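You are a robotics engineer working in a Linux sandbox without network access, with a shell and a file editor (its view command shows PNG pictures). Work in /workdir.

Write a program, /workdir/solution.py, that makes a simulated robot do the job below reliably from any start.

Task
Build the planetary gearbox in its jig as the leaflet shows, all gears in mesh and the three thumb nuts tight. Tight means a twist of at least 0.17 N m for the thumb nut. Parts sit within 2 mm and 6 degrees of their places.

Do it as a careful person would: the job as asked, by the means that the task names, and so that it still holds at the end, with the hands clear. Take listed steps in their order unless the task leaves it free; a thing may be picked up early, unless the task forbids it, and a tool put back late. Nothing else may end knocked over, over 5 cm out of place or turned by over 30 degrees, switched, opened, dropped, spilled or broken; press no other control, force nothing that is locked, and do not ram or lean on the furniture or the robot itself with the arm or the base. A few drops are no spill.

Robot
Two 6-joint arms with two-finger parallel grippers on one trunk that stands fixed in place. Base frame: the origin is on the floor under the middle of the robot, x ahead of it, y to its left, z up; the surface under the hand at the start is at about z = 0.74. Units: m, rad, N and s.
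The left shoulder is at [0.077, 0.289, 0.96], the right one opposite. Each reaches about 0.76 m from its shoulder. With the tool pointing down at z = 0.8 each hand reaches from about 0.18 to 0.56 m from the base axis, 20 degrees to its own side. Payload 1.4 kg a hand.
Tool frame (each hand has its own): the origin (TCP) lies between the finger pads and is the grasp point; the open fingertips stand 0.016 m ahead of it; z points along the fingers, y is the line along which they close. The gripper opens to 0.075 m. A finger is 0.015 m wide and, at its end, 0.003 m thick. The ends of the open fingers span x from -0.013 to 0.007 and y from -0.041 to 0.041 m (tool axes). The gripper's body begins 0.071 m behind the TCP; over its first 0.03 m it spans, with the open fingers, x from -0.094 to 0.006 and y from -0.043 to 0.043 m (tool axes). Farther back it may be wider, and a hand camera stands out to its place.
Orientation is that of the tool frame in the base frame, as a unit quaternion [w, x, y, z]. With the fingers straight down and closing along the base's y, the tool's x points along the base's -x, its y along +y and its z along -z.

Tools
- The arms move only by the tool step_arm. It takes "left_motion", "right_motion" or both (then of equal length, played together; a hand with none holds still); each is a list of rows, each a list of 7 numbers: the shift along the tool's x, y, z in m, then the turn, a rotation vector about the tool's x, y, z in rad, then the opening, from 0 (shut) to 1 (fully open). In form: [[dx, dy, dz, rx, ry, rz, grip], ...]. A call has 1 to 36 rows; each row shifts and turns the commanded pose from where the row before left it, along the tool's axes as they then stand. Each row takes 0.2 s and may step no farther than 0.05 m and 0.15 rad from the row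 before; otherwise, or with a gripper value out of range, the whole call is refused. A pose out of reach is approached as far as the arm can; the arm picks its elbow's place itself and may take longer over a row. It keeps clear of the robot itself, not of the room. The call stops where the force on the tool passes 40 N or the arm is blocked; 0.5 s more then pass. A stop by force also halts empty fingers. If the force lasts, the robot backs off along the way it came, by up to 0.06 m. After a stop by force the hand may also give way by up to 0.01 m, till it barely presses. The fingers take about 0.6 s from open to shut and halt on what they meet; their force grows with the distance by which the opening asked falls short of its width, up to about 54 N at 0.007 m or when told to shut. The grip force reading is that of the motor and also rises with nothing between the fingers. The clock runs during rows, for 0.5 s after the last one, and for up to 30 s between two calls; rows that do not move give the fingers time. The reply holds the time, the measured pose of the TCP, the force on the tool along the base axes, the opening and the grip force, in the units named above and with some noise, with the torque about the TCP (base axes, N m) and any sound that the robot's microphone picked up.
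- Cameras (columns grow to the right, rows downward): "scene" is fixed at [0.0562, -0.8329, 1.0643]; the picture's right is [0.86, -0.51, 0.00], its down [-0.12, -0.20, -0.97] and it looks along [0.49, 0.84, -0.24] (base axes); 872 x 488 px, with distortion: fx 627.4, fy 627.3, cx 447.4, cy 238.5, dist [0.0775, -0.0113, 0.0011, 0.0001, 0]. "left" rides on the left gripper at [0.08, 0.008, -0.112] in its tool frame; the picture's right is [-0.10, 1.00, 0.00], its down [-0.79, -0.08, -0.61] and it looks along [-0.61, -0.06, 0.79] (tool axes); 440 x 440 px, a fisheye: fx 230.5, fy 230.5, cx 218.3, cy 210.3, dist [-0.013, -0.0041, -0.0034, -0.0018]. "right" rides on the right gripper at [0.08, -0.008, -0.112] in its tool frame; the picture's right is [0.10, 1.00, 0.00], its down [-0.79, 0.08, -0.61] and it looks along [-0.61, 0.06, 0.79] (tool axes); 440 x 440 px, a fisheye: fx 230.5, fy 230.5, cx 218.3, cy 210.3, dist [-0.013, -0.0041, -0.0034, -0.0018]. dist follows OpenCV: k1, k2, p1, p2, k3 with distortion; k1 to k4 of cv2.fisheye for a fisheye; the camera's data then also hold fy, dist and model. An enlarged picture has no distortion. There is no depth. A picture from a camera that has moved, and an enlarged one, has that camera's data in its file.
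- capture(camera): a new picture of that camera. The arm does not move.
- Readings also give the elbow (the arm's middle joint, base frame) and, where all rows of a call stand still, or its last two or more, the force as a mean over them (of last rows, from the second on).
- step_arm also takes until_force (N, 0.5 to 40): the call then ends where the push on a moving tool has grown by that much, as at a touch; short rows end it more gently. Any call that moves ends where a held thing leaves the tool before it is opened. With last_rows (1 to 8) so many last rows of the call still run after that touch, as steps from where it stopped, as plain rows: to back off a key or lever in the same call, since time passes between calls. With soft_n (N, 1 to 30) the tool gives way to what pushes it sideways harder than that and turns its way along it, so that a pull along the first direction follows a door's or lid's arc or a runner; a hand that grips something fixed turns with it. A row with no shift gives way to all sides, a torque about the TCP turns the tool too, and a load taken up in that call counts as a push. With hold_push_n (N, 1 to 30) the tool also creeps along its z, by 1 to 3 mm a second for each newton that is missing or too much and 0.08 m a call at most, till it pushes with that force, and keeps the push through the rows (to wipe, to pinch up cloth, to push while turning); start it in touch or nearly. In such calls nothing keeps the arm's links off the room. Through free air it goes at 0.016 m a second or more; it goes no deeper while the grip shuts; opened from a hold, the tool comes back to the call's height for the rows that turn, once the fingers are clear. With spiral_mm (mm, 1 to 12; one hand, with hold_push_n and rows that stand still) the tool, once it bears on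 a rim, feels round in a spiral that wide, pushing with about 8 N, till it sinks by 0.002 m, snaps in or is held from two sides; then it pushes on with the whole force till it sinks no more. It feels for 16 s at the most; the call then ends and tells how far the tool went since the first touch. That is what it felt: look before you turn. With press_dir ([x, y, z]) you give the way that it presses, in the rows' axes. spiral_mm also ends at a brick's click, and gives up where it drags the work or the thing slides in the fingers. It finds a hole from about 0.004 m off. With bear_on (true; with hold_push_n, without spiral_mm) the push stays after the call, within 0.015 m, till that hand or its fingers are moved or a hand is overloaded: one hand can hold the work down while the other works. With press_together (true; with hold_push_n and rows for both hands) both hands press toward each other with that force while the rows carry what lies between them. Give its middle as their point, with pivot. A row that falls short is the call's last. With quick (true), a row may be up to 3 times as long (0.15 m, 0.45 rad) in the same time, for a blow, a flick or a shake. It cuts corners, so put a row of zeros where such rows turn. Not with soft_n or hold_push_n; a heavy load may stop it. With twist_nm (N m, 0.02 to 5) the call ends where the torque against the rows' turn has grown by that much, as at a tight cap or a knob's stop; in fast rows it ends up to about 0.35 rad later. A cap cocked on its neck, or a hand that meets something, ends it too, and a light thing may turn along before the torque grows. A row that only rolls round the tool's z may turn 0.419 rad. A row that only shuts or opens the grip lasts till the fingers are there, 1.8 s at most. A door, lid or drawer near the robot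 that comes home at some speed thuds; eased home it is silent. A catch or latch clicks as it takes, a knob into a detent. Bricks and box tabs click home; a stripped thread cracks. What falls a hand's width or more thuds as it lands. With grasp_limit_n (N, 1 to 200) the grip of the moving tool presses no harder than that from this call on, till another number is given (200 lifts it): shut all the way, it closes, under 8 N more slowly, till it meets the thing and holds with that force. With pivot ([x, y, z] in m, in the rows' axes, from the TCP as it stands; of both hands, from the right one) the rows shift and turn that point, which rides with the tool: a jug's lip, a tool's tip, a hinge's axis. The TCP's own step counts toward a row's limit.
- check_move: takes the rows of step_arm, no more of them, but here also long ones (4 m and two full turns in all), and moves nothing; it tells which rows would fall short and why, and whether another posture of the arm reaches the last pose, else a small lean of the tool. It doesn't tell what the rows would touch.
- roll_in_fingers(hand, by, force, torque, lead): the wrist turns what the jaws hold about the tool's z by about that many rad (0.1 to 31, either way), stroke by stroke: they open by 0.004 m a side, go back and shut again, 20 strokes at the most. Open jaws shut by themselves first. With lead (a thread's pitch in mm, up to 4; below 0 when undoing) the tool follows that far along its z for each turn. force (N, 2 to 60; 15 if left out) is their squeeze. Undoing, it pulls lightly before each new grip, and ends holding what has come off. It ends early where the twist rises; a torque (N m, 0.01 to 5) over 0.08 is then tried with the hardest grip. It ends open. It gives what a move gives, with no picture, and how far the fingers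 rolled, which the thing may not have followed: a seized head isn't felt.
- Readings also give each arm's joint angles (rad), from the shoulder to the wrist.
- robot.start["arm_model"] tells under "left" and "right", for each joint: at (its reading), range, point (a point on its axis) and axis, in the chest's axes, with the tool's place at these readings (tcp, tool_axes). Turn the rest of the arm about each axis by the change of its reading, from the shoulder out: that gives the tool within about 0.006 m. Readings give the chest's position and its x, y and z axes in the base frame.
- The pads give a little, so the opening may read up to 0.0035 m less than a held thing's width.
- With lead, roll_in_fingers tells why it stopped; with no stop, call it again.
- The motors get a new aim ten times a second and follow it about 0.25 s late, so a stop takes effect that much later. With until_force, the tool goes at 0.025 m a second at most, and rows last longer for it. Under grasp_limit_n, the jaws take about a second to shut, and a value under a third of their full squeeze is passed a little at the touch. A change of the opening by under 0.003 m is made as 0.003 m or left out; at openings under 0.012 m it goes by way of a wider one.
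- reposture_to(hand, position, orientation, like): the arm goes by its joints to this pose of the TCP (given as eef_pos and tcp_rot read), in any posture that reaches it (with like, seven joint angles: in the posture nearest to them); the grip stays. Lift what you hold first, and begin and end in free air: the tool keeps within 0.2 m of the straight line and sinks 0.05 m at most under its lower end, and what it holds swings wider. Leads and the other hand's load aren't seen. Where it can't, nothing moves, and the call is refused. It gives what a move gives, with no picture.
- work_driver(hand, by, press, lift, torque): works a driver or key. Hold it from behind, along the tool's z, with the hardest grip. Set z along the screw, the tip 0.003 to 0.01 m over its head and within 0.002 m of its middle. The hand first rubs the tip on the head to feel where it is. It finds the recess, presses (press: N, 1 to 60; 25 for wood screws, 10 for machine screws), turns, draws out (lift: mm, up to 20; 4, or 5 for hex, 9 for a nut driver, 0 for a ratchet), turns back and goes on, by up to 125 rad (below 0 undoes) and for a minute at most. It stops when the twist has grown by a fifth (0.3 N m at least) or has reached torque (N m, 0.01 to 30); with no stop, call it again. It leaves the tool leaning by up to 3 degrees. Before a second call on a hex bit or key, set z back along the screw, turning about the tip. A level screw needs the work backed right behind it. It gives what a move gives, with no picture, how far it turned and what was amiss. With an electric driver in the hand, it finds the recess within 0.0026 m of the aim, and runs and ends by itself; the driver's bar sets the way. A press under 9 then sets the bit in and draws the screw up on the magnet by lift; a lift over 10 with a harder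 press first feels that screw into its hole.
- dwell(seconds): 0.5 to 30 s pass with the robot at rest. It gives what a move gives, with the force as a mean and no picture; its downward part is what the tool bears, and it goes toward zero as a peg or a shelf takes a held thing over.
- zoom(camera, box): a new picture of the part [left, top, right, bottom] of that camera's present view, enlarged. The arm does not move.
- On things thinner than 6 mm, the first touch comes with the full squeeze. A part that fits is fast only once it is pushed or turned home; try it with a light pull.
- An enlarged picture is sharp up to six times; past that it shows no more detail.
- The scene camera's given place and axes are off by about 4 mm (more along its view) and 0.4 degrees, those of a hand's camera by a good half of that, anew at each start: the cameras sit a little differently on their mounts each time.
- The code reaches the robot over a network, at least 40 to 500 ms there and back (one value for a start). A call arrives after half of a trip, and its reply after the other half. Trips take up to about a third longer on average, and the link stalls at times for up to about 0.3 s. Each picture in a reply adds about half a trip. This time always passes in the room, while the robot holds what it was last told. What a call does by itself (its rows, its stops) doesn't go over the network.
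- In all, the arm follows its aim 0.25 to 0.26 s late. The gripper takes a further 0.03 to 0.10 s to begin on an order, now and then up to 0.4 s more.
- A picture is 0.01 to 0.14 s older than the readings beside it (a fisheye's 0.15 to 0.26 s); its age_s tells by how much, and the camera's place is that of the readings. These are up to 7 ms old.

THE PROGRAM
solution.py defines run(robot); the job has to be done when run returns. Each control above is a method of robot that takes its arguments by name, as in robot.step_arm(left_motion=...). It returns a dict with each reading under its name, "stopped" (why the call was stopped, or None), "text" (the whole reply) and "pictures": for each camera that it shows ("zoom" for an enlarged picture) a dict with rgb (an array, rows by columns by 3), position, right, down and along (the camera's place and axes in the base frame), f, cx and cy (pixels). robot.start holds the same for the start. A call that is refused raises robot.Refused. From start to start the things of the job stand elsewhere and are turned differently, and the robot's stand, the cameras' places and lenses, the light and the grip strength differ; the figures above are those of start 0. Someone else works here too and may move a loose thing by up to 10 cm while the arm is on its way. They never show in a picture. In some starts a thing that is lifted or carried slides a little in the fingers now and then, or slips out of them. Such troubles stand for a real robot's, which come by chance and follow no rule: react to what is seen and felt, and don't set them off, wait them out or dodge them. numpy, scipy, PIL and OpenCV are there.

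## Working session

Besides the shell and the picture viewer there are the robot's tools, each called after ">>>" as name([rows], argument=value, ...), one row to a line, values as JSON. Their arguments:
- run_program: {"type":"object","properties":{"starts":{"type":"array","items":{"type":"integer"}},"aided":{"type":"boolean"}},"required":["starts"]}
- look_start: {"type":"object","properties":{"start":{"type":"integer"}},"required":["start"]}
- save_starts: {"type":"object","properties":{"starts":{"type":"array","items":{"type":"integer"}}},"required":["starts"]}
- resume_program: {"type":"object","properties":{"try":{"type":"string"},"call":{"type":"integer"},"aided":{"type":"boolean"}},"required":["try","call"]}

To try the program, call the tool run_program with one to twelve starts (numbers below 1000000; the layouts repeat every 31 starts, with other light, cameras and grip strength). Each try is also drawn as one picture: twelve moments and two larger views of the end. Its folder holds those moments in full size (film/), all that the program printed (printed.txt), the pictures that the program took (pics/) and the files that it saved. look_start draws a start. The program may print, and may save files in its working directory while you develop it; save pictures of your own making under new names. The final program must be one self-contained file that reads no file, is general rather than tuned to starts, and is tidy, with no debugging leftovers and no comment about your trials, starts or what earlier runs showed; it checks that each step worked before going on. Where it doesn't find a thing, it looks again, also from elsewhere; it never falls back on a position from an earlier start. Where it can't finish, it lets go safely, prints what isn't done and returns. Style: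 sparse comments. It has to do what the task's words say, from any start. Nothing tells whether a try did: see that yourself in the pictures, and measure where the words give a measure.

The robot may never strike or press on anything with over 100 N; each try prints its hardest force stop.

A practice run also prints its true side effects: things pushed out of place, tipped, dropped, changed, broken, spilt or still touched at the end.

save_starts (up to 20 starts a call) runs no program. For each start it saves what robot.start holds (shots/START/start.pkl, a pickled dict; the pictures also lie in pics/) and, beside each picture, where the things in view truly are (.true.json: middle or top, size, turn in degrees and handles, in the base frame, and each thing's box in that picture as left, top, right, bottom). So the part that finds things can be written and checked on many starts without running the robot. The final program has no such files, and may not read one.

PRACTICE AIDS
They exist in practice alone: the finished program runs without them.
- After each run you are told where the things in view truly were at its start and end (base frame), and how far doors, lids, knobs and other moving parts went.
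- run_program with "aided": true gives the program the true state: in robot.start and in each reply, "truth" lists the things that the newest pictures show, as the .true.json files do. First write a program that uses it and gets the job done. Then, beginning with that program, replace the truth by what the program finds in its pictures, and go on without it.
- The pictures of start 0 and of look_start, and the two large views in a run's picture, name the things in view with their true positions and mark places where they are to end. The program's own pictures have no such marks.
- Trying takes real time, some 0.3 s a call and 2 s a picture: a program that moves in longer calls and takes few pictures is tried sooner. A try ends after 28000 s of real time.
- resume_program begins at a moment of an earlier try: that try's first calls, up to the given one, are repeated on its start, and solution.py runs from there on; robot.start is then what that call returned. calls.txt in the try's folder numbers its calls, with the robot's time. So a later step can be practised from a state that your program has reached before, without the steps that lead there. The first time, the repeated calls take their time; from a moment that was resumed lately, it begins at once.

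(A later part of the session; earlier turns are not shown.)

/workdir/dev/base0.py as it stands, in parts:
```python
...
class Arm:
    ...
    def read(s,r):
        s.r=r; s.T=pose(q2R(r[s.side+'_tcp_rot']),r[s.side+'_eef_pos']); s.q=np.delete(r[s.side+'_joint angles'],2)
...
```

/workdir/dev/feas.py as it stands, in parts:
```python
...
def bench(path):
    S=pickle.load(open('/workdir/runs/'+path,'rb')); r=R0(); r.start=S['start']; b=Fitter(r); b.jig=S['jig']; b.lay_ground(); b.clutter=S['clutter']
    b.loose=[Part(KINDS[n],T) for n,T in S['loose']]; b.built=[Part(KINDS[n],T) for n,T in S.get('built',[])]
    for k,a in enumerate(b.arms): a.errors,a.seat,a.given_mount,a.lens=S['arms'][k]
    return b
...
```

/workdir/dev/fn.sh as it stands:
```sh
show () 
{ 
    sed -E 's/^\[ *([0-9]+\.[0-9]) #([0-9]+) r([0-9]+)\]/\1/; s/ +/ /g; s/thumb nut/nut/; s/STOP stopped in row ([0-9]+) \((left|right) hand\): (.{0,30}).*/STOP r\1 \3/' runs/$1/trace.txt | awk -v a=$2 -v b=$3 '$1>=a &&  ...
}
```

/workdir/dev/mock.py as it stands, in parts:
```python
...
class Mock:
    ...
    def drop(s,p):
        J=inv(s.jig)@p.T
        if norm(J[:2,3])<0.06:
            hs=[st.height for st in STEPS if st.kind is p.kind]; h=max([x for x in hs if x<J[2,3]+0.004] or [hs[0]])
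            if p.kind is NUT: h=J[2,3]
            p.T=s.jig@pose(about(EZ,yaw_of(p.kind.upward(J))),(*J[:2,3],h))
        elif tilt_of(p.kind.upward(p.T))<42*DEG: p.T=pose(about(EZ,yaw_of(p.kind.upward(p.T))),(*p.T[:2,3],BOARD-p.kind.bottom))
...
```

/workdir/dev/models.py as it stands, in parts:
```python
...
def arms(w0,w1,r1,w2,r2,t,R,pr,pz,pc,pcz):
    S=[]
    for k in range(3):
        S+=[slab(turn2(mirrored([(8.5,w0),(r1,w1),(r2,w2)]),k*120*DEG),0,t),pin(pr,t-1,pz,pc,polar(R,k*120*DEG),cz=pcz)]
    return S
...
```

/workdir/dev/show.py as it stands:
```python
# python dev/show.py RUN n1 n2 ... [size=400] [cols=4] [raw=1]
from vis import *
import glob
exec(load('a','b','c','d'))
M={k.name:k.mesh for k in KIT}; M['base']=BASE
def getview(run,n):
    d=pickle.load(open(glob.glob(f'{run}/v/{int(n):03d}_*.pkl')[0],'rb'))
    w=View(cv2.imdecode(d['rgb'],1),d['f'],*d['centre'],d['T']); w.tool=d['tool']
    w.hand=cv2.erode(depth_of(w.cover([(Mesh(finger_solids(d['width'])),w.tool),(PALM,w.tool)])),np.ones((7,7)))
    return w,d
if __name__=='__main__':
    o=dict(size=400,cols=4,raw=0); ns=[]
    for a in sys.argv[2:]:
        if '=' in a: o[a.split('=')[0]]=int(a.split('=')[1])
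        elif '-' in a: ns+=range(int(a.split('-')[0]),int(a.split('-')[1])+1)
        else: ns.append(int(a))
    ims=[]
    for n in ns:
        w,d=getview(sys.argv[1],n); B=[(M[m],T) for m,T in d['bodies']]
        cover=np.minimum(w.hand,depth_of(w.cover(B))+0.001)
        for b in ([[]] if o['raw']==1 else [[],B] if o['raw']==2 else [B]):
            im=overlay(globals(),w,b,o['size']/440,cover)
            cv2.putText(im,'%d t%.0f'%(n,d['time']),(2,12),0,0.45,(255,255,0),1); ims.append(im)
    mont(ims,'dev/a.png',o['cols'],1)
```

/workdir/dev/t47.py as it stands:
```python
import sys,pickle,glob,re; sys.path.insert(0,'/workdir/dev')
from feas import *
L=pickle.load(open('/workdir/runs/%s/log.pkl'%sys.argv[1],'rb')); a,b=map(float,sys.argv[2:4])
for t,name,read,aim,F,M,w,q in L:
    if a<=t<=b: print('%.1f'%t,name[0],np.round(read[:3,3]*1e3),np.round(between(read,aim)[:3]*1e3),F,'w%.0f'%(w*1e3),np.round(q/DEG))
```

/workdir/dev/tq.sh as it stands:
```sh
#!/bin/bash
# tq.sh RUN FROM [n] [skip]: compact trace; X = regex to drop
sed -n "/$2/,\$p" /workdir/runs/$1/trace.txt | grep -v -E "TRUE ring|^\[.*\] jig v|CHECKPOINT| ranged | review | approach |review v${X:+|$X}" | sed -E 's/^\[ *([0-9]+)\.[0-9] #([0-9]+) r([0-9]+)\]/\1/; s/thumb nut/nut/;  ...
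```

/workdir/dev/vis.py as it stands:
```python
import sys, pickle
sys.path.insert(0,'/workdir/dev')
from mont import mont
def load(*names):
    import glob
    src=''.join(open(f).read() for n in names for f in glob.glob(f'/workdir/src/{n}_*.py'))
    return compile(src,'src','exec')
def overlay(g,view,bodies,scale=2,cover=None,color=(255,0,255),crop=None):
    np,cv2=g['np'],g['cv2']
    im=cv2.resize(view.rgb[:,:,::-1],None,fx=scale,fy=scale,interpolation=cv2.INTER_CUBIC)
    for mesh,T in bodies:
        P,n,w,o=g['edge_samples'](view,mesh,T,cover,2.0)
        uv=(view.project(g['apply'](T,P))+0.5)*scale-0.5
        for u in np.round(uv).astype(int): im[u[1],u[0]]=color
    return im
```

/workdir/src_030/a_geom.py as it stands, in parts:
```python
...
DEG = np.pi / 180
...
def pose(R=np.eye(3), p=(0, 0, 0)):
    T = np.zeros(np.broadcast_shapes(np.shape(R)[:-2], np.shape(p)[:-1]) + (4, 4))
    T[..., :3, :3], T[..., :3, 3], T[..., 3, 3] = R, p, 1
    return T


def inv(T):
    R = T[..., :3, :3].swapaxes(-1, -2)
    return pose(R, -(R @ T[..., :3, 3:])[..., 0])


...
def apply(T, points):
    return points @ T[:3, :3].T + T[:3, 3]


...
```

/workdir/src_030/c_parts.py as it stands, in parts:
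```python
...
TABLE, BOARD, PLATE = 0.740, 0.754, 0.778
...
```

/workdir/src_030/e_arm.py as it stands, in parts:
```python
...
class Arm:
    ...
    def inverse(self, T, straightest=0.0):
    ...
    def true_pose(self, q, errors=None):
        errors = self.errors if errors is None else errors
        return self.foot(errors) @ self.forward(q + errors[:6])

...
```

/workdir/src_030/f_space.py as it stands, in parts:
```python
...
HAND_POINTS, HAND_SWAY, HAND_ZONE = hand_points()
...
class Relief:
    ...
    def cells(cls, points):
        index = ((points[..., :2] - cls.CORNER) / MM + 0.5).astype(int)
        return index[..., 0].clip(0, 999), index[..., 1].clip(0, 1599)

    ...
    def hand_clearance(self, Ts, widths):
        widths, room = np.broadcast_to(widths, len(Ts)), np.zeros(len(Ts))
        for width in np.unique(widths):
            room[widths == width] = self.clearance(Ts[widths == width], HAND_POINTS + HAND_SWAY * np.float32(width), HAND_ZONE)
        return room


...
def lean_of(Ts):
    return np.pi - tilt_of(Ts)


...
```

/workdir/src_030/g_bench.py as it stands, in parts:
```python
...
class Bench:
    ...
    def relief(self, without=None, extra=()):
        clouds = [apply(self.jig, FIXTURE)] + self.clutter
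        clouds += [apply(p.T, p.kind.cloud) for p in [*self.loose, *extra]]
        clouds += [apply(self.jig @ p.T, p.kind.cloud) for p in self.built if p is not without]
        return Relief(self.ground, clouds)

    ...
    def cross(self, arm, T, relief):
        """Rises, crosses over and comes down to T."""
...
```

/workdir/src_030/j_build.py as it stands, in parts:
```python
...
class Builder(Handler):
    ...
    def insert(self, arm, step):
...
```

```bash
cd /workdir; W=135 X="jig v|scan v|SURVEY|lacking" dev/tq.sh 030_start216 "STEP 11" 75
```

```text
594 === STEP 11 planet
594 PICK planet left lean 34 in part 124 tilt 90 w 26.50 slack 0.46
594 TRUE output bearing [4.5 -15.7 1.8] yaw 148 tilt 5
594 TRUE output carrier [5.5 -21.7 4.8] yaw -169 tilt 5
594 TRUE middle carrier [8.7 -10.9 35.8] yaw -72 tilt 11
594 TRUE middle sun gear [4.6 -13.8 24.8] yaw -77 tilt 5
594 TRUE input sun gear [3.7 -11.9 48.8] yaw 56 tilt 8
594 TRUE planet gear [-18.4 -6.5 15.9] yaw -123 tilt 5
594 TRUE planet gear [9.4 -37.8 18.7] yaw -123 tilt 5
594 TRUE planet gear [-15.2 3.4 32.9] yaw 6 tilt 11
594 TRUE planet gear [-2.6 -35.8 38.7] yaw 136 tilt 11
594 TRUE planet gear [22.7 1.1 15.8] yaw 81 tilt 5
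602 id v228 planet OK edge 0.62 col 0.49 n 672 tilt 90 [-132.6 357.8 -18.1] low 745.8
606 lower [1.4 -0.3 17.5 -0.1 -0.4 -0.2] -> [2.0 0.1 -0.1 -0.1 -0.3 -0.3] F [-0.6 0.3 1.4]
607 picked width 25.3 [2.3 0.1 -0.5 -0.1 -0.3 0.1] [-2.7 -1.0 0.2]
607 goal [24.0 1.3 37.3 66.5] drop 0.00 lean 56 slack 0.59
607 TRUE planet gear [30.7 -8.1 55.7] yaw -144 tilt 1
615 NO JIG v229 edge 0.26 n 370 change None
615 NO JIG v230 edge 0.23 n 552 change None
615 NO SIDE VIEW
615 TROUBLE the gearbox does not show in its jig
615 SET DOWN planet
615 TRUE planet gear [31.8 -8.3 84.7] yaw -144 tilt 1
619 held v231 planet edge 0.59 width 25.3 change [-0.5 -2.0 -0.1 0.1 -0.0 -0.1]
619 TRUE planet gear [-101.7 74.3 -2.5] yaw -135 tilt 8
623 held v232 planet edge 0.58 width 25.3 change [0.0 -0.0 -0.0 0.0 0.1 0.1]
623 TRUE planet gear [-101.8 74.3 -17.5] yaw -135 tilt 7
626 lower [1.1 0.3 15.8 0.2 0.1 -0.1] -> [1.7 0.3 1.0 0.1 -0.3 0.1] F [-2.0 0.6 3.3]
626 release tilt 7 lean 49
626 TRUE planet gear [-100.8 74.3 -18.5] yaw -136 tilt 0
629 id v233 planet OK edge 0.65 col 0.68 n 650 tilt 0 [-108.4 79.4 -18.6] low 753.8
635 NO JIG v234 edge 0.39 n 549 change None
641 NO JIG v235 edge 0.31 n 595 change None
648 NO JIG v236 edge 0.32 n 601 change None
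654 NO JIG v237 edge 0.35 n 597 change None
663 END cpu 96.29
```

```bash
cd /workdir; W=135 X="jig v|scan v|SURVEY|lacking" dev/tq.sh 030_start192 "STEP 11" 60
```

```text
739 === STEP 11 planet
759 id v284 planet no edge 0.05 col 0.00 n 392 tilt 56 [2.9 213.1 -11.8] low 752.5
759 id v285 planet no edge 0.60 col 0.00 n 304 tilt 1 [-18.2 15.5 32.6] low 804.4
759 id v286 planet no edge 0.01 col 0.00 n 412 tilt 0 [48.7 152.2 -10.8] low 761.4
759 id v287 planet no edge 0.13 col 0.00 n 312 tilt 24 [133.5 38.6 -6.1] low 761.3
759 id v288 planet no edge 0.24 col 0.00 n 211 tilt 54 [75.4 63.8 -26.3] low 738.1
759 id v289 planet no edge 0.30 col 0.00 n 275 tilt 88 [121.9 276.2 -9.6] low 755.0
759 id v290 planet no edge 0.05 col 0.00 n 330 tilt 46 [42.2 125.4 -10.1] low 755.0
759 id v291 planet no edge 0.02 col 0.00 n 402 tilt 3 [11.9 185.9 -18.2] low 753.5
843 id v318 planet no edge 0.23 col 0.00 n 501 tilt 33 [-12.5 20.4 61.8] low 828.1
843 id v319 planet no edge 0.53 col 0.08 n 43 tilt 85 [105.3 -61.6 -23.7] low 740.3
862 TROUBLE the planet is not to be found
881 id v330 planet OK edge 0.36 col 0.70 n 395 tilt 3 [14.7 25.8 38.0] low 809.4
881 PICK planet right lean 34 in part 35 tilt 3 w 26.50 slack 0.73
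888 id v332 planet no edge 0.24 col 0.02 n 226 tilt 38 [11.8 20.5 28.1] low 793.7
888 NOT PICKED width 56.1
888 TROUBLE the planet lost
925 id v342 planet no edge 0.37 col 0.00 n 381 tilt 1 [-3.8 9.3 37.4] low 809.2
925 id v343 planet no edge 0.22 col 0.02 n 80 tilt 2 [56.1 -115.3 -19.4] low 751.8
941 id v348 planet no edge 0.02 col 0.04 n 320 tilt 3 [48.4 242.7 -17.6] low 754.1
941 id v349 planet no edge 0.05 col 0.00 n 251 tilt 36 [63.7 195.7 -4.3] low 761.8
941 id v350 planet no edge 0.02 col 0.00 n 306 tilt 1 [37.7 128.4 -18.2] low 753.8
1010 id v367 planet no edge 0.28 col 0.22 n 498 tilt 5 [-18.9 -13.6 43.3] low 814.3
1010 id v368 planet no edge 0.44 col 0.00 n 53 tilt 78 [27.7 174.5 -29.5] low 734.6
1010 id v369 planet no edge 0.39 col 0.02 n 57 tilt 88 [27.1 156.8 -23.2] low 741.6
1018 id v371 planet no edge 0.45 col 0.05 n 49 tilt 85 [84.4 -48.7 -27.4] low 736.5
1044 id v379 planet no edge 0.05 col 0.00 n 267 tilt 57 [-71.4 283.0 -20.7] low 743.7
1044 id v380 planet no edge 0.01 col 0.00 n 332 tilt 5 [-68.4 307.7 -18.7] low 752.8
1044 id v381 planet no edge 0.13 col 0.00 n 275 tilt 43 [-73.7 338.6 -29.4] low 736.3
1044 id v382 planet no edge 0.16 col 0.00 n 268 tilt 45 [-43.5 359.1 -23.1] low 742.4
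1044 id v383 planet no edge 0.16 col 0.00 n 293 tilt 45 [-2.8 360.0 -22.4] low 743.2
1044 id v384 planet no edge 0.19 col 0.00 n 277 tilt 73 [-131.8 334.4 -23.8] low 740.3
1044 id v385 planet no edge 0.14 col 0.00 n 276 tilt 43 [-50.2 331.0 -36.5] low 729.2
1044 id v386 planet no edge 0.19 col 0.00 n 248 tilt 72 [-131.4 271.1 -24.7] low 739.3
1074 id v395 planet OK edge 0.38 col 0.65 n 394 tilt 2 [15.7 25.7 37.8] low 809.5
1074 PICK planet right lean 34 in part 35 tilt 2 w 26.50 slack 0.72
1080 id v397 planet no edge 0.18 col 0.63 n 200 tilt 40 [25.3 16.4 29.6] low 795.0
1080 NOT PICKED width 55.9
1080 TROUBLE the planet lost
1117 id v407 planet no edge 0.34 col 0.00 n 396 tilt 1 [-4.7 11.3 38.3] low 810.0
1117 id v408 planet no edge 0.67 col 0.29 n 29 tilt 87 [60.2 -106.0 -23.4] low 740.6
1162 id v420 planet no edge 0.22 col 0.39 n 527 tilt 19 [-4.1 -20.4 46.9] low 815.0
1162 id v421 planet no edge 0.04 col 0.00 n 50 tilt 5 [70.6 115.2 -9.7] low 761.5
1162 id v422 planet no edge 0.60 col 0.06 n 348 tilt 1 [-21.2 11.3 30.0] low 801.9
1169 id v424 planet no edge 0.28 col 0.00 n 243 tilt 32 [1.3 21.0 16.0] low 782.5
1202 id v433 planet no edge 0.24 col 0.00 n 290 tilt 89 [-6.9 5.5 42.0] low 806.5
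1205 id v435 planet no edge 0.51 col 0.08 n 38 tilt 83 [81.3 -47.9 -28.0] low 735.9
1254 id v450 planet no edge 0.05 col 0.08 n 272 tilt 57 [-21.6 170.2 -24.3] low 740.1
1254 id v451 planet no edge 0.05 col 0.00 n 272 tilt 74 [4.9 108.2 -9.2] low 754.5
1254 id v452 planet no edge 0.04 col 0.00 n 323 tilt 73 [-38.8 106.5 -18.2] low 745.7
1254 id v453 planet no edge 0.02 col 0.01 n 302 tilt 5 [3.5 163.4 -16.0] low 755.2
1254 id v454 planet no edge 0.05 col 0.00 n 252 tilt 3 [2.5 212.0 -15.9] low 755.9
1254 id v455 planet no edge 0.04 col 0.00 n 268 tilt 75 [-54.4 135.9 -11.7] low 752.2
1254 id v456 planet no edge 0.05 col 0.00 n 273 tilt 54 [19.6 145.1 -10.0] low 754.6
1254 id v457 planet no edge 0.05 col 0.03 n 290 tilt 56 [26.9 180.7 -18.2] low 746.1
1263 id v459 planet OK edge 0.32 col 0.71 n 397 tilt 3 [14.1 26.6 39.1] low 810.4
1263 PICK planet right lean 34 in part 35 tilt 3 w 26.50 slack 0.72
1269 id v461 planet no edge 0.17 col 0.05 n 363 tilt 29 [8.8 24.8 24.8] low 791.5
1269 NOT PICKED width 55.9
1269 TROUBLE the planet lost
```

```bash
cd /workdir; . dev/fn.sh; show 030_start216 560 594 | tail -32; OMP_NUM_THREADS=1 python dev/t47.py 030_start216 585 603
```

```text
567.3 identify v214 planet OK edge 0.63 col 0.60 n 849 tilt 1 [-45.8 377.9 -32.6] low 740.4
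572.9 lower [0.7 -0.2 15.8 0.2 0.0 0.1] -> [1.4 -0.9 -0.6 0.2 -0.0 0.0] F [0.3 -0.2 1.0]
573.9 picked width 25.5 [1.5 -0.8 -0.7 0.0 -0.0 0.0] [-0.4 0.2 0.7]
573.9 goal [-13.2 19.6 25.3 -53.1] drop 0.00 lean 42 slack 0.65
579.6 jig v215 edge 0.72 n 569 change [1.3 1.9 -1.3 -0.2 -0.2 -0.1]
579.6 jig v216 edge 0.69 n 557 change [-1.2 -2.8 -0.8 0.1 0.2 0.1]
579.6 held v218 planet edge 0.52 width 25.5 change [-0.2 1.1 0.8 0.1 0.3 0.2]
579.6 goal [-13.2 19.8 25.3 -53.5] drop 0.00 lean 43 slack 0.69
586.9 approach [0.9 -1.1 3.6 -0.2 -0.3 0.1] calls 6
589.0 lower [0.9 -1.1 14.6 -0.2 -0.3 0.1] -> [0.2 0.1 -1.0 0.1 0.1 -0.0] F [-3.5 1.2 0.8]
589.0 jig v220 edge 0.73 n 554 change [-0.3 -0.5 0.2 -0.0 -0.1 -0.0]
589.0 jig v221 edge 0.69 n 527 change [-1.0 -2.2 -1.1 0.1 0.3 0.2]
589.0 held v223 planet edge 0.51 width 25.5 change [0.3 0.1 -0.5 -0.1 -0.1 -0.1]
589.0 on course [-0.3 1.3 -1.0 0.1 0.1 0.1]
592.0 lower [-0.3 1.2 0.8 0.1 0.1 0.1] -> [1.1 -0.8 0.8 -0.0 -0.1 0.1] F [0.2 -0.9 1.1]
592.0 release tilt 0 lean 43
585.2 l [572. -58. 843.] [-1.  1. -2.] [-4.5  2.9  0.5] w26 [34. 57. 60. 18. 86. -4.]
586.0 l [570. -56. 840.] [ 1. -1.  1.] [ 2.4 -2.   0.6] w26 [34. 57. 61. 18. 86. -4.]
586.9 l [572. -58. 844.] [-1.  1. -2.] [-3.7  2.4 -1. ] w26 [34. 57. 60. 18. 86. -4.]
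588.2 l [570. -57. 830.] [ 1. -0. -1.] [-2.7  0.9  1.2] w26 [34. 58. 61. 16. 86. -4.]
589.0 l [571. -57. 828.] [-0. -0. -1.] [-3.5  1.2  0.8] w26 [34. 58. 61. 16. 86. -4.]
591.1 l [573. -60. 828.] [-1.  1. -1.] [-4.3  2.8  0.3] w26 [34. 59. 60. 17. 86. -4.]
592.0 l [572. -59. 828.] [-1.  1. -2.] [ 0.2 -0.9  1.1] w26 [34. 59. 60. 17. 86. -4.]
594.4 l [574. -59. 856.] [-3.  1.  2.] [-2.7  1.3 -0.4] w34 [34. 58. 56. 22. 86. -5.]
602.1 l [462. 297. 789.] [-1. -1. -1.] [-0.5 -0.2  0.3] w56 [-16.  60.  72.  65.  60.  52.]
```

```bash
cd /workdir; grep -n -E "TRUE planet|TROUBLE|STEP|PICK|SET DOWN|STOP|TEXT" runs/030_start192/trace.txt | sed -E 's/^[0-9]+:\[ *([0-9]+)\.[0-9] #([0-9]+) r([0-9]+)\]/\1/; s/ +/ /g' | awk '$1>=190 && $1<=740' | cut -c1-125 | head -90
```

```text
196 === STEP 3 planet
196 PICK planet right lean 21 in part 21 tilt 0 w 26.50 slack 1.13
206 TRUE planet gear [8.1 -23.5 31.5] yaw 135 tilt 0
216 STOP stopped in row 3 (right hand): the force on the tool changed by as much as was asked; the commanded pose now lies on
221 STOP stopped in row 2 (right hand): the force on the tool changed by as much as was asked; the commanded pose now lies on
234 TRUE planet gear [4.7 -24.4 12.4] yaw 133 tilt 0
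236 === STEP 4 planet
236 PICK planet right lean 36 in part 35 tilt 1 w 26.50 slack 1.01
251 TRUE planet gear [31.2 10.7 35.4] yaw -77 tilt 0
265 TRUE planet gear [31.1 8.2 16.6] yaw -78 tilt 0
269 TRUE planet gear [31.2 7.9 13.5] yaw -79 tilt 0
271 === STEP 5 planet
271 PICK planet left lean 46 in part 49 tilt 3 w 26.50 slack 0.84
283 TRUE planet gear [-67.3 346.7 -18.9] yaw -75 tilt 0
284 TRUE planet gear [-8.1 15.6 37.3] yaw -167 tilt 0
302 TRUE planet gear [-11.4 12.7 14.6] yaw -168 tilt 0
305 === STEP 6 ring
334 TRUE planet gear [-11.2 13.7 13.4] yaw -168 tilt 0
349 TRUE planet gear [30.1 10.1 13.1] yaw -84 tilt 0
349 TRUE planet gear [7.0 -24.8 13.3] yaw 128 tilt 0
393 TRUE planet gear [30.1 10.5 12.1] yaw -81 tilt 4
393 TRUE planet gear [7.9 -24.4 15.2] yaw 128 tilt 4
393 TRUE planet gear [-11.9 11.7 14.2] yaw -171 tilt 4
396 TRUE planet gear [29.1 8.5 13.1] yaw -80 tilt 0
396 TRUE planet gear [4.9 -26.4 13.2] yaw 130 tilt 0
396 TRUE planet gear [-11.9 11.7 13.2] yaw -170 tilt 0
410 TRUE planet gear [30.9 5.8 13.2] yaw -80 tilt 0
410 TRUE planet gear [1.8 -25.0 13.3] yaw 130 tilt 0
410 TRUE planet gear [-10.0 15.0 13.3] yaw -172 tilt 0
417 PICK ring right lean 42 in part 42 tilt 0 w 10.20 slack 0.47
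445 === STEP 7 middle carrier
445 PICK middle carrier right lean 21 in part 21 tilt 1 w 47.60 slack 0.98
474 === STEP 8 input sun
474 PICK input sun right lean 28 in part 28 tilt 0 w 26.50 slack 0.98
498 === STEP 9 planet
498 PICK planet right lean 33 in part 28 tilt 55 w 26.50 slack 0.38
515 TRUE planet gear [-215.7 328.3 -25.2] yaw 134 tilt 92
517 STOP stopped in row 11 (right hand): the held thing left the tool; the commanded pose is now the measured one
517 TROUBLE the right arm was stopped on its way
517 SET DOWN planet
517 TRUE planet gear [-384.6 275.8 -765.6] yaw -161 tilt 134
519 TEXT ['heard: thud, thud']
519 TROUBLE the planet is not where it was thought to be
674 PICK planet right lean 42 in part 42 tilt 1 w 26.50 slack 0.64
702 === STEP 10 planet
702 PICK planet right lean 43 in part 42 tilt 1 w 26.50 slack 0.25
730 STOP stopped in row 3 (right hand): the force on the tool changed by as much as was asked; the commanded pose now lies on
739 === STEP 11 planet
```

```bash
cd /workdir; grep -E "^\[ *59[2-4]\." runs/030_start216/trace.txt | grep -v "TRUE" | cut -c1-170; grep -E "TRUE (output bearing|input sun|middle carrier)" runs/030_start216/trace.txt | cut -c1-120 | tail -12; OMP_NUM_THREADS=1 python dev/show.py runs/030_start216 220 221 223 224 225 226 size=440 cols=3 raw=1
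```

```text
[ 592.0 #458 r1387]  lower [-0.3 1.2 0.8 0.1 0.1 0.1] -> [1.1 -0.8 0.8 -0.0 -0.1 0.1] F [0.2 -0.9 1.1]
[ 592.0 #458 r1387]  release tilt 0 lean 43
[ 594.4 #460 r1398] jig v224 edge 0.71 n 584 change [0.3 -0.7 1.5 -0.1 -0.0 -0.1]
[ 594.4 #461 r1398] jig v225 edge 0.68 n 539 change [-1.1 -1.3 -2.7 0.2 0.3 0.2]
[ 594.4 #462 r1400] identify v226 planet OK edge 0.63 col 0.71 n 590 tilt 1 [-12.3 20.8 30.9] low 803.7
[ 594.4 #462 r1400]  ranged v227 by 0.8 edge 0.53 n 156 miss 0.2 angle 85
[ 594.4 #462 r1400] PLACED planet [1.5 0.5 -0.8 -0.3 -0.3 -0.1]
[ 594.4 #462 r1400] CHECKPOINT 10 462
[ 594.4 #462 r1400] === STEP 11 planet
[ 594.4 #462 r1400] PICK planet left lean 34 in part 124 tilt 90 w 26.50 slack 0.46
[ 458.6 #351 r1091]     TRUE middle carrier [10.5 -8.0 33.4] yaw -88 tilt 0
[ 461.1 #354 r1096]     TRUE middle carrier [13.5 -7.1 37.4] yaw -87 tilt 0
[ 463.7 #357 r1100]     TRUE middle carrier [12.5 -6.1 31.4] yaw -87 tilt 0
[ 466.5 #362 r1121]     TRUE middle carrier [13.0 -6.4 29.8] yaw -87 tilt 0
[ 479.5 #371 r1140]     TRUE input sun gear [5.8 -6.7 62.0] yaw 45 tilt 1
[ 488.8 #379 r1152]     TRUE input sun gear [8.7 -7.0 54.9] yaw 45 tilt 0
[ 496.4 #389 r1176]     TRUE input sun gear [6.3 -5.4 41.8] yaw 45 tilt 0
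[ 589.0 #457 r1373]     TRUE input sun gear [6.9 -8.6 41.3] yaw 41 tilt 2
[ 592.0 #459 r1397]     TRUE input sun gear [6.0 -6.6 41.4] yaw 41 tilt 0
[ 594.4 #463 r1432]     TRUE output bearing [4.5 -15.7 1.8] yaw 148 tilt 5
[ 594.4 #463 r1432]     TRUE middle carrier [8.7 -10.9 35.8] yaw -72 tilt 11
[ 594.4 #463 r1432]     TRUE input sun gear [3.7 -11.9 48.8] yaw 56 tilt 8
```

View /workdir/dev/a.png

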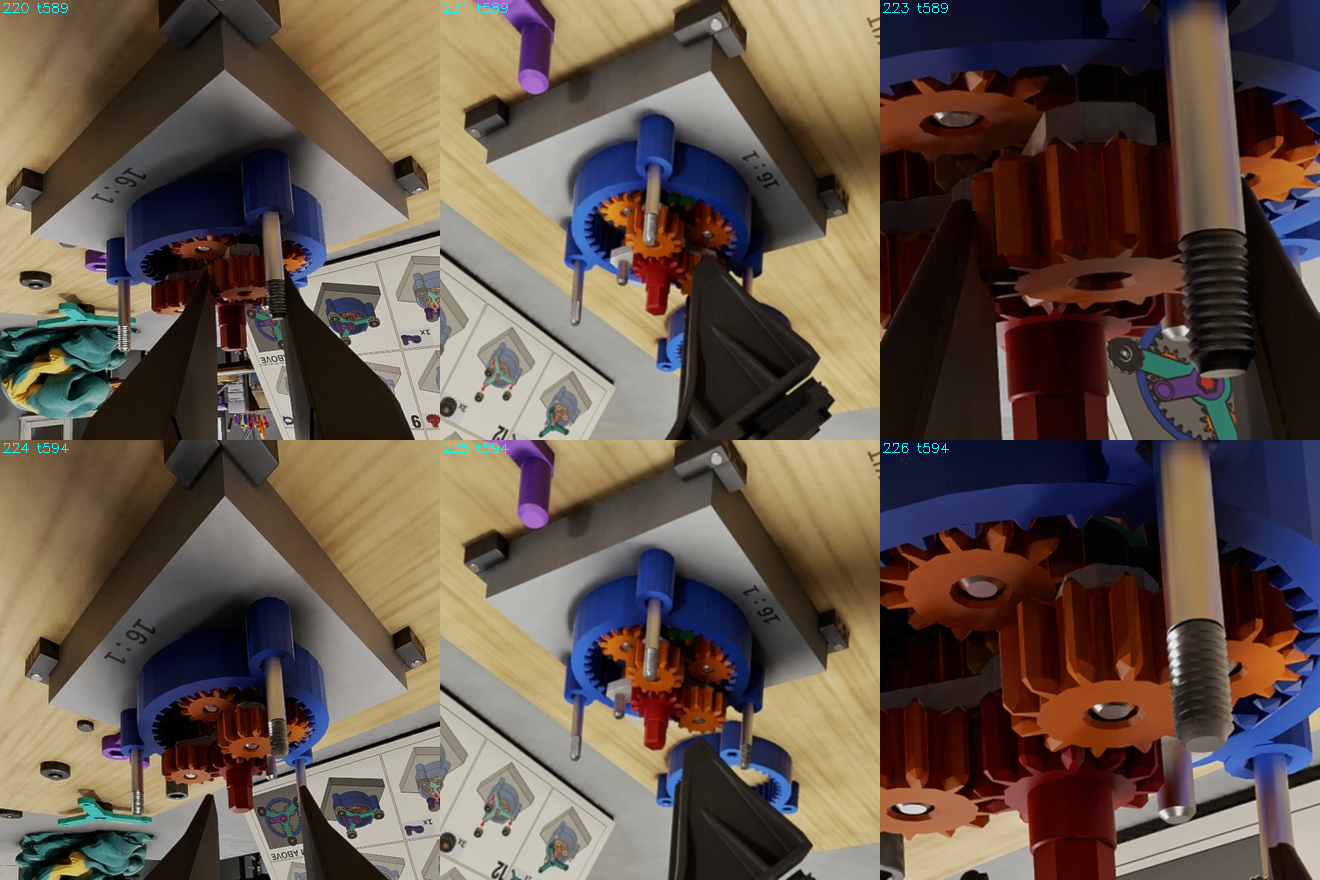

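```bash
cd /workdir; cat > dev/t54.py <<'E'
import sys,pickle,glob,re,time; sys.path.insert(0,'/workdir/dev')
from feas import *
run,st,t0=sys.argv[1],sys.argv[2],float(sys.argv[3])
b=bench(f'{run}/state_{st}.pkl'); S=pickle.load(open(f'runs/{run}/state_{st}.pkl','rb')); L=pickle.load(open(f'runs/{run}/log.pkl','rb'))
k=next(i for i,l in enumerate(L) if l[0]>t0); name=L[k][1]; arm=b.arms[name=='right']; prev=[l for l in L[:k] if l[1]==name][-1]
arm.read,arm.joints,arm.width=prev[2],prev[7],prev[6]; arm.aim=S['more'][name=='right'][0]; arm.opening=L[k][6]
rel=b.relief(); T=arm.true_pose(arm.inverse(L[k][3])); aims=[]
arm.play=lambda a,wait=True,**o:(aims.extend(a),setattr(arm,'aim',a[-1]))
print('pose-goal',np.round((arm.pose-arm.goal)[:3,3]*1e3,1),'clear now',rel.hand_clearance(arm.pose[None],arm.width))
b.cross(arm,T,rel)
for a in aims[:14]:
    P=arm.true_pose(arm.inverse(a)); pts=apply(P,HAND_POINTS+HAND_SWAY*arm.opening); gap=pts[:,2]-rel.layers[(HAND_ZONE,*rel.cells(pts))]; i=gap.argmin()
    print(np.round(apply(inv(b.jig),P[:3,3])*1e3),'lean %.0f'%(lean_of(P)/DEG),np.round(arm.inverse(a)/DEG),'clear %.1f'%(gap[i]*1e3),np.round(apply(inv(b.jig),pts[i])*1e3),'zone',HAND_ZONE[i],'low %.0f'%((pts[:,2].min()-PLATE)*1e3))
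E
OMP_NUM_THREADS=1 python dev/t54.py 030_start216 10 595; ls runs/030_start216/film | head -20; grep -n "" runs/030_start216/calls.txt | sed -n 458,466p | cut -c1-200
```

```text
pose-goal [ 2.8 -0.8 -1.7] clear now [0.03549182]
[-16.  36.  68.] lean 41 [33. 56. 58. 23. 85. -3.] clear 33.4 [-30.   9.  53.] zone 0 low 53
[-15.  61.  59.] lean 38 [30. 56. 59. 25. 84.  0.] clear 13.6 [-23.  28.  52.] zone 0 low 42
[-16.  85.  52.] lean 35 [28. 56. 60. 28. 82.  3.] clear 21.4 [-27.  54.  41.] zone 0 low 33
[-18. 109.  45.] lean 32 [25. 56. 60. 31. 81.  6.] clear 48.4 [ -7. 134.  25.] zone 0 low 25
[-22. 133.  40.] lean 29 [22. 56. 61. 33. 79.  9.] clear 41.6 [-14. 158.  18.] zone 0 low 18
[-26. 155.  35.] lean 27 [20. 56. 62. 36. 78. 12.] clear 35.9 [-20. 181.  12.] zone 0 low 13
[-32. 177.  32.] lean 24 [17. 56. 63. 38. 77. 15.] clear 31.5 [-29. 202.   8.] zone 0 low 8
[-38. 197.  29.] lean 22 [14. 56. 63. 41. 75. 18.] clear 28.3 [-40. 222.   5.] zone 0 low 5
[-45. 217.  28.] lean 21 [12. 56. 64. 44. 74. 21.] clear 26.3 [-51. 241.   3.] zone 0 low 3
[-53. 236.  27.] lean 19 [ 9. 56. 65. 46. 73. 24.] clear 25.6 [-62. 259.   2.] zone 0 low 2
[-61. 254.  27.] lean 19 [ 6. 56. 65. 49. 71. 27.] clear 25.9 [-66. 278.   3.] zone 0 low 3
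[-69. 270.  28.] lean 19 [ 4. 55. 66. 52. 70. 30.] clear 26.8 [-78. 293.   4.] zone 0 low 4
[-77. 286.  30.] lean 20 [ 1. 55. 67. 54. 68. 33.] clear 28.8 [-91. 308.   6.] zone 0 low 6
[-86. 301.  32.] lean 21 [-2. 55. 68. 57. 67. 36.] clear 31.9 [-103.  321.    9.] zone 0 low 9
00_0s.png
01_21s.png
02_58s.png
03_82s.png
04_109s.png
05_139s.png
06_203s.png
07_262s.png
08_330s.png
09_408s.png
10_567s.png
11_663s.png
458:458 592.0 s step_arm
459:459 594.4 s step_arm
460:460 594.6 s zoom
461:461 594.9 s zoom
462:462 595.3 s zoom
463:463 602.1 s step_arm
464:464 602.2 s zoom
465:465 604.5 s step_arm
466:466 606.0 s step_arm
```

```bash
cd /workdir; python - <<'E'
import re,glob
for f in sorted(glob.glob('runs/030*/trace.txt')+glob.glob('runs/029*/trace.txt')+glob.glob('runs/027*/trace.txt')+glob.glob('runs/023*/trace.txt')):
    L=open(f).read().split('\n'); kind=None; dead=False; n=0
    for i,l in enumerate(L):
        m=re.search(r'=== STEP (\d+) (.*)',l)
        if m: kind=m[2]+m[1]; n=0
        m=re.search(r' goal .* drop (\S+) lean (\d+)',l)
        if m: drop,lean=m[1],m[2]
        if 'OFF COURSE' in l:
            n+=1
            if n>3: continue
            nxt=next((re.sub(r'^\[.*?\] +','',x)[:22] for x in L[i+1:] if re.search(r'OFF COURSE|on course|TROUBLE',x)),'')
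            t=float(l[1:7]); moved=[re.search(r'TRUE (.*?) \[',x)[1][:8] for x in L[i+1:i+12] if 'TRUE' in x and abs(float(x[1:7])-t)<0.1]
            print(f[5:-10].replace('_start','/'),'%.0f'%t,kind,'drop',drop[:3],'lean',lean,l.split('COURSE')[1],'->',nxt,moved if len(moved)>1 else '')
E
```

```text
023/13 547 middle carrier7 drop 0.0 lean 28  [1.6 1.0 2.9 0.2 -0.6 -0.2] -> on course [0.1 -0.0 1. 
023/13 843 ring12 drop 6.7 lean 48  [10.0 3.9 6.4 5.2 -0.2 4.2] -> on course [0.2 0.4 0.1 
023/13 1701 thumb nut16 drop 0.0 lean 42  [4.4 -0.5 1.4 0.2 -0.9 -0.0] -> on course [-0.0 -0.7 2 
023/14 285 middle sun2 drop 0.3 lean 28  [3.1 0.3 10.0 0.5 -0.6 0.2] -> on course [-0.4 0.0 0. 
023/15 446 middle carrier7 drop 0.0 lean 35  [3.1 4.5 4.7 1.2 -1.8 0.6] -> OFF COURSE [1.6 1.5 3. 
023/15 460 middle carrier7 drop 0.0 lean 35  [1.6 1.5 3.6 0.2 -0.8 -0.1] -> on course [1.1 0.6 2.3 
023/15 573 planet10 drop 0.0 lean 42  [5.6 -6.2 6.3 -2.0 -1.8 -0.5] -> on course [0.7 2.0 1.9 ['output b', 'output c', 'middle c', 'middle s', 'input su', 'planet g', 'planet g', 'planet g', 'planet g']
023/16 506 planet11 drop 0.0 lean 56  [11.8 4.6 -0.7 -0.9 -0.3 14.0] -> on course [-1.2 1.2 -0 
023/16 927 thumb nut15 drop 0.0 lean 23  [-0.4 -2.8 2.2 2.5 5.8 0.9] -> on course [-0.6 -0.0 - 
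023/17 361 planet5 drop 0.0 lean 35  [0.4 3.9 7.5 2.0 -0.2 0.4] -> on course [0.1 -0.4 1. ['output c', 'middle s', 'planet g', 'planet g']
023/21 579 planet9 drop 0.0 lean 42  [3.1 7.4 12.9 86.7 -0.5 5.3] -> TROUBLE the planet can 
023/24 755 ring12 drop 1.3 lean 48  [7.2 0.3 11.7 0.3 -2.0 0.9] -> OFF COURSE [8.5 -3.7 1 
023/24 774 ring12 drop 1.5 lean 49  [8.5 -3.7 12.1 0.9 -2.2 -0.3] -> OFF COURSE [3.9 2.0 11 
023/24 795 ring12 drop 2.8 lean 51  [3.9 2.0 11.1 0.1 -0.8 1.8] -> OFF COURSE [-1.0 -1.5  
023/5 259 middle sun2 drop 0.0 lean 44  [7.4 7.3 9.5 0.4 -0.9 0.8] -> OFF COURSE [7.5 6.4 9. 
023/5 277 middle sun2 drop 0.0 lean 46  [7.5 6.4 9.4 1.3 -1.4 0.4] -> on course [1.3 -0.6 0. 
023/5 372 planet4 drop 0.0 lean 42  [7.9 0.2 7.8 -0.4 -2.1 1.5] -> on course [0.1 -1.0 0. ['output c', 'middle s', 'planet g', 'planet g']
023/5 460 planet5 drop 0.0 lean 48  [1.1 0.9 8.1 0.8 -0.7 1.6] -> on course [-0.6 0.6 -0 ['output c', 'middle s', 'planet g', 'planet g']
023/5 739 planet11 drop 0.0 lean 42  [7.9 -2.2 12.5 -56.0 -66.6 -8.2] -> TROUBLE the planet can 
023/5 798 planet11 drop 0.0 lean 42  [1.4 1.3 12.1 68.4 53.2 1.0] -> TROUBLE the planet can 
023/5 1262 thumb nut15 drop 0.0 lean 28  [3.7 0.4 1.3 0.3 0.2 1.0] -> on course [-0.8 -0.5 0 
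027/132 708 ring12 drop 0.0 lean 35  [1.9 -0.6 10.3 -0.4 -0.5 1.0] -> on course [0.2 -0.5 1. 
027/142 249 output carrier1 drop 0.0 lean 35  [3.2 -6.5 11.1 -0.2 -0.2 0.1] -> on course [0.3 0.5 0.3 
027/142 1802 thumb nut16 drop 0.0 lean 62  [-0.6 4.2 26.6 27.2 161.0 2.1] -> TROUBLE the thumb nut  
027/143 435 middle carrier7 drop 0.0 lean 22  [1.7 3.3 4.5 1.5 -0.9 0.7] -> on course [0.2 0.3 1.7 
027/143 554 planet10 drop 0.0 lean 43  [9.3 -5.8 11.9 -67.7 -56.2 2.7] -> on course [0.2 1.6 1.1 
027/143 678 spider13 drop 2.0 lean 21  [0.9 3.3 11.1 1.0 -0.7 0.7] -> on course [0.0 0.5 2.0 
027/150 196 middle sun2 drop 1.3 lean 35  [3.4 3.8 8.7 1.1 -0.9 0.8] -> on course [0.4 0.4 0.4 
027/150 284 planet4 drop 0.0 lean 28  [5.8 -1.5 10.5 -1.6 -1.4 0.3] -> on course [-0.4 1.1 0. 
027/150 418 middle carrier7 drop 0.0 lean 35  [1.0 1.5 3.0 0.3 -0.8 0.3] -> on course [0.4 0.5 1.7 
027/150 585 planet11 drop 0.0 lean 49  [4.3 -0.4 15.9 11.1 -88.3 5.0] -> TROUBLE the planet can 
027/150 1034 thumb nut15 drop 0.0 lean 36  [3.0 1.1 3.4 -0.1 -1.0 0.2] -> on course [-1.2 -0.2 0 
027/152 1148 thumb nut16 drop 0.0 lean 58  [4.0 1.4 2.3 -0.7 -1.1 1.5] -> on course [-0.5 -1.5 1 
027/153 724 ring12 drop 2.7 lean 48  [6.2 -2.4 9.5 2.8 -2.2 1.7] -> OFF COURSE [1.9 1.5 7. 
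027/153 748 ring12 drop 4.4 lean 51  [1.9 1.5 7.3 -0.1 -0.5 2.1] -> OFF COURSE [4.5 6.7 8. 
027/153 765 ring12 drop 3.6 lean 51  [4.5 6.7 8.0 1.9 1.4 0.2] -> OFF COURSE [5.7 -10.9  
027/154 520 planet10 drop 1.5 lean 62  [-3.9 -2.1 5.2 -10.4 1.6 -0.8] -> TROUBLE the planet can 
029/155 468 planet10 drop 0.0 lean 28  [10.1 -1.2 1.9 -0.2 1.5 0.8] -> on course [0.3 -0.6 1. ['output c', 'middle c', 'middle s', 'input su', 'planet g', 'planet g', 'planet g', 'planet g', 'planet g']
029/164 196 bearing0 drop 2.3 lean 28  [0.0 0.4 0.1 2.7 -6.5 0.5] -> TROUBLE the bearing ca 
029/170 198 middle sun2 drop 0.0 lean 42  [8.0 2.6 9.8 0.9 0.9 -0.6] -> on course [-0.3 0.9 1. 
029/170 571 planet11 drop 0.0 lean 56  [-15.5 6.5 -3.8 -2.9 6.3 -2.0] -> on course [-1.1 -0.3 - 
029/173 1126 thumb nut16 drop 0.0 lean 63  [5.3 9.3 8.7 -120.6 129.3 -0.1] -> TROUBLE the thumb nut  ['output b', 'output c', 'middle c', 'middle s', 'input su', 'planet g', 'planet g', 'planet g', 'planet g', 'planet g', 'planet g']
029/180 276 middle sun2 drop 2.2 lean 15  [2.9 2.9 7.7 0.8 -0.7 1.6] -> on course [0.5 -0.3 1. 
029/181 527 planet10 drop 0.0 lean 42  [8.5 -2.8 6.3 -0.9 -1.8 -0.2] -> on course [-0.7 3.6 1. ['output c', 'middle c', 'middle s', 'input su', 'planet g', 'planet g', 'planet g', 'planet g', 'planet g']
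029/183 430 ring6 drop 3.0 lean 41  [1.9 -1.4 10.9 -0.8 -1.4 -0.1] -> OFF COURSE [3.2 -0.9 1 
029/183 447 ring6 drop 1.3 lean 41  [3.2 -0.9 11.5 -1.0 -0.7 0.4] -> OFF COURSE [1.4 -1.9 1 
029/183 462 ring6 drop 2.8 lean 41  [1.4 -1.9 10.9 -0.4 -1.3 -0.3] -> OFF COURSE [2.0 -1.2 1 
029/183 1538 thumb nut16 drop 0.0 lean 64  [0.4 -2.7 5.1 -97.2 -144.4 -0.6] -> TROUBLE the thumb nut  ['output b', 'output c', 'middle c', 'middle s', 'input su', 'planet g', 'planet g', 'planet g', 'planet g', 'planet g', 'planet g']
029/184 914 ring6 drop 11. lean 47  [-1.4 2.1 -0.8 0.4 -0.0 0.0] -> TROUBLE the ring does  ['output b', 'output c', 'middle s', 'planet g', 'planet g', 'planet g', 'ring gea']
029/184 979 ring6 drop 4.9 lean 28  [1.8 5.0 -1.1 1.0 -0.2 -0.0] -> on course [-0.7 -0.1 - 
029/184 1935 ring6 drop 1.5 lean 35  [-2.3 1.1 0.1 0.2 0.4 0.4] -> on course [0.4 -0.1 -0 
030/177 262 planet4 drop 4.1 lean 36  [1.4 2.8 2.3 -0.2 -12.2 1.0] -> TROUBLE the planet is  ['output c', 'middle s', 'planet g', 'planet g']
030/177 926 planet4 drop 3.3 lean 35  [5.7 3.4 3.3 0.7 -1.6 -0.3] -> TROUBLE the planet doe 
030/177 1067 planet4 drop 0.0 lean 28  [2.6 1.8 3.5 0.6 -5.4 0.3] -> OFF COURSE [1.0 -0.9 3 
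030/183 403 ring6 drop 9.3 lean 42  [1.7 -2.3 11.0 -0.9 -1.1 0.5] -> OFF COURSE [1.3 -1.0 1 
030/183 419 ring6 drop 8.7 lean 42  [1.3 -1.0 11.4 -0.9 -0.4 -0.2] -> OFF COURSE [4.1 0.3 11 
030/183 435 ring6 drop 8.3 lean 42  [4.1 0.3 11.2 -0.6 -0.9 0.3] -> OFF COURSE [4.3 -3.1 1 
030/183 790 ring12 drop 9.1 lean 42  [5.7 0.5 8.3 -1.3 -1.0 1.6] -> OFF COURSE [-7.1 -0.1  
030/183 822 ring12 drop 8.6 lean 42  [-7.1 -0.1 6.0 -2.4 2.8 -0.5] -> OFF COURSE [-0.2 -4.3  
030/183 840 ring12 drop 9.2 lean 45  [-0.2 -4.3 10.4 0.9 0.4 -2.4] -> OFF COURSE [-2.2 -0.0  
030/184 595 planet9 drop 0.0 lean 42  [4.8 0.7 11.2 0.2 -1.9 -0.5] -> on course [-0.3 -0.2 1 
030/184 868 ring12 drop 5.5 lean 41  [7.6 4.1 10.0 3.0 -2.9 4.1] -> on course [0.2 0.2 0.5 
030/189 1449 crank17 drop 0.0 lean 22  [2.5 -0.4 10.7 0.0 -1.1 -0.1] -> on course [0.2 0.4 0.8 
030/192 221 planet3 drop 1.3 lean 21  [2.7 3.0 10.4 1.8 -0.7 0.0] -> on course [-3.0 -0.2 - 
030/197 132 bearing0 drop 2.4 lean 28  [2.4 -1.3 -1.0 -0.3 -0.6 2.1] -> OFF COURSE [2.0 -1.2 3 
030/197 147 bearing0 drop 2.7 lean 28  [2.0 -1.2 3.3 -0.3 -0.5 -0.5] -> on course [0.8 -0.4 2. 
030/197 270 middle sun2 drop 0.0 lean 30  [3.3 5.1 9.5 -0.1 -0.1 0.4] -> OFF COURSE [6.3 6.5 9. 
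030/197 288 middle sun2 drop 0.0 lean 32  [6.3 6.5 9.8 0.3 -0.9 -0.0] -> on course [0.6 0.5 1.3 
030/209 523 planet11 drop 0.0 lean 42  [4.4 6.0 6.2 0.7 -1.7 1.5] -> OFF COURSE [8.2 4.5 7. ['output c', 'middle c', 'middle s', 'input su', 'planet g', 'planet g', 'planet g', 'planet g', 'planet g', 'planet g']
030/209 543 planet11 drop 0.0 lean 42  [8.2 4.5 7.1 1.4 -2.3 0.4] -> on course [-1.4 0.4 1. ['output c', 'middle c', 'middle s', 'input su', 'planet g', 'planet g', 'planet g', 'planet g', 'planet g', 'planet g']
030/212 133 bearing0 drop 2.2 lean 28  [4.2 1.2 5.2 0.6 -1.0 0.9] -> on course [-0.0 0.1 2. 
030/212 210 middle sun2 drop 0.0 lean 35  [6.1 -1.2 9.9 -0.2 -1.5 0.8] -> on course [0.2 -0.8 0. 
030/212 1814 crank17 drop 0.0 lean 35  [4.9 0.3 10.6 1.2 -1.4 0.3] -> on course [0.2 -0.2 0. 
```

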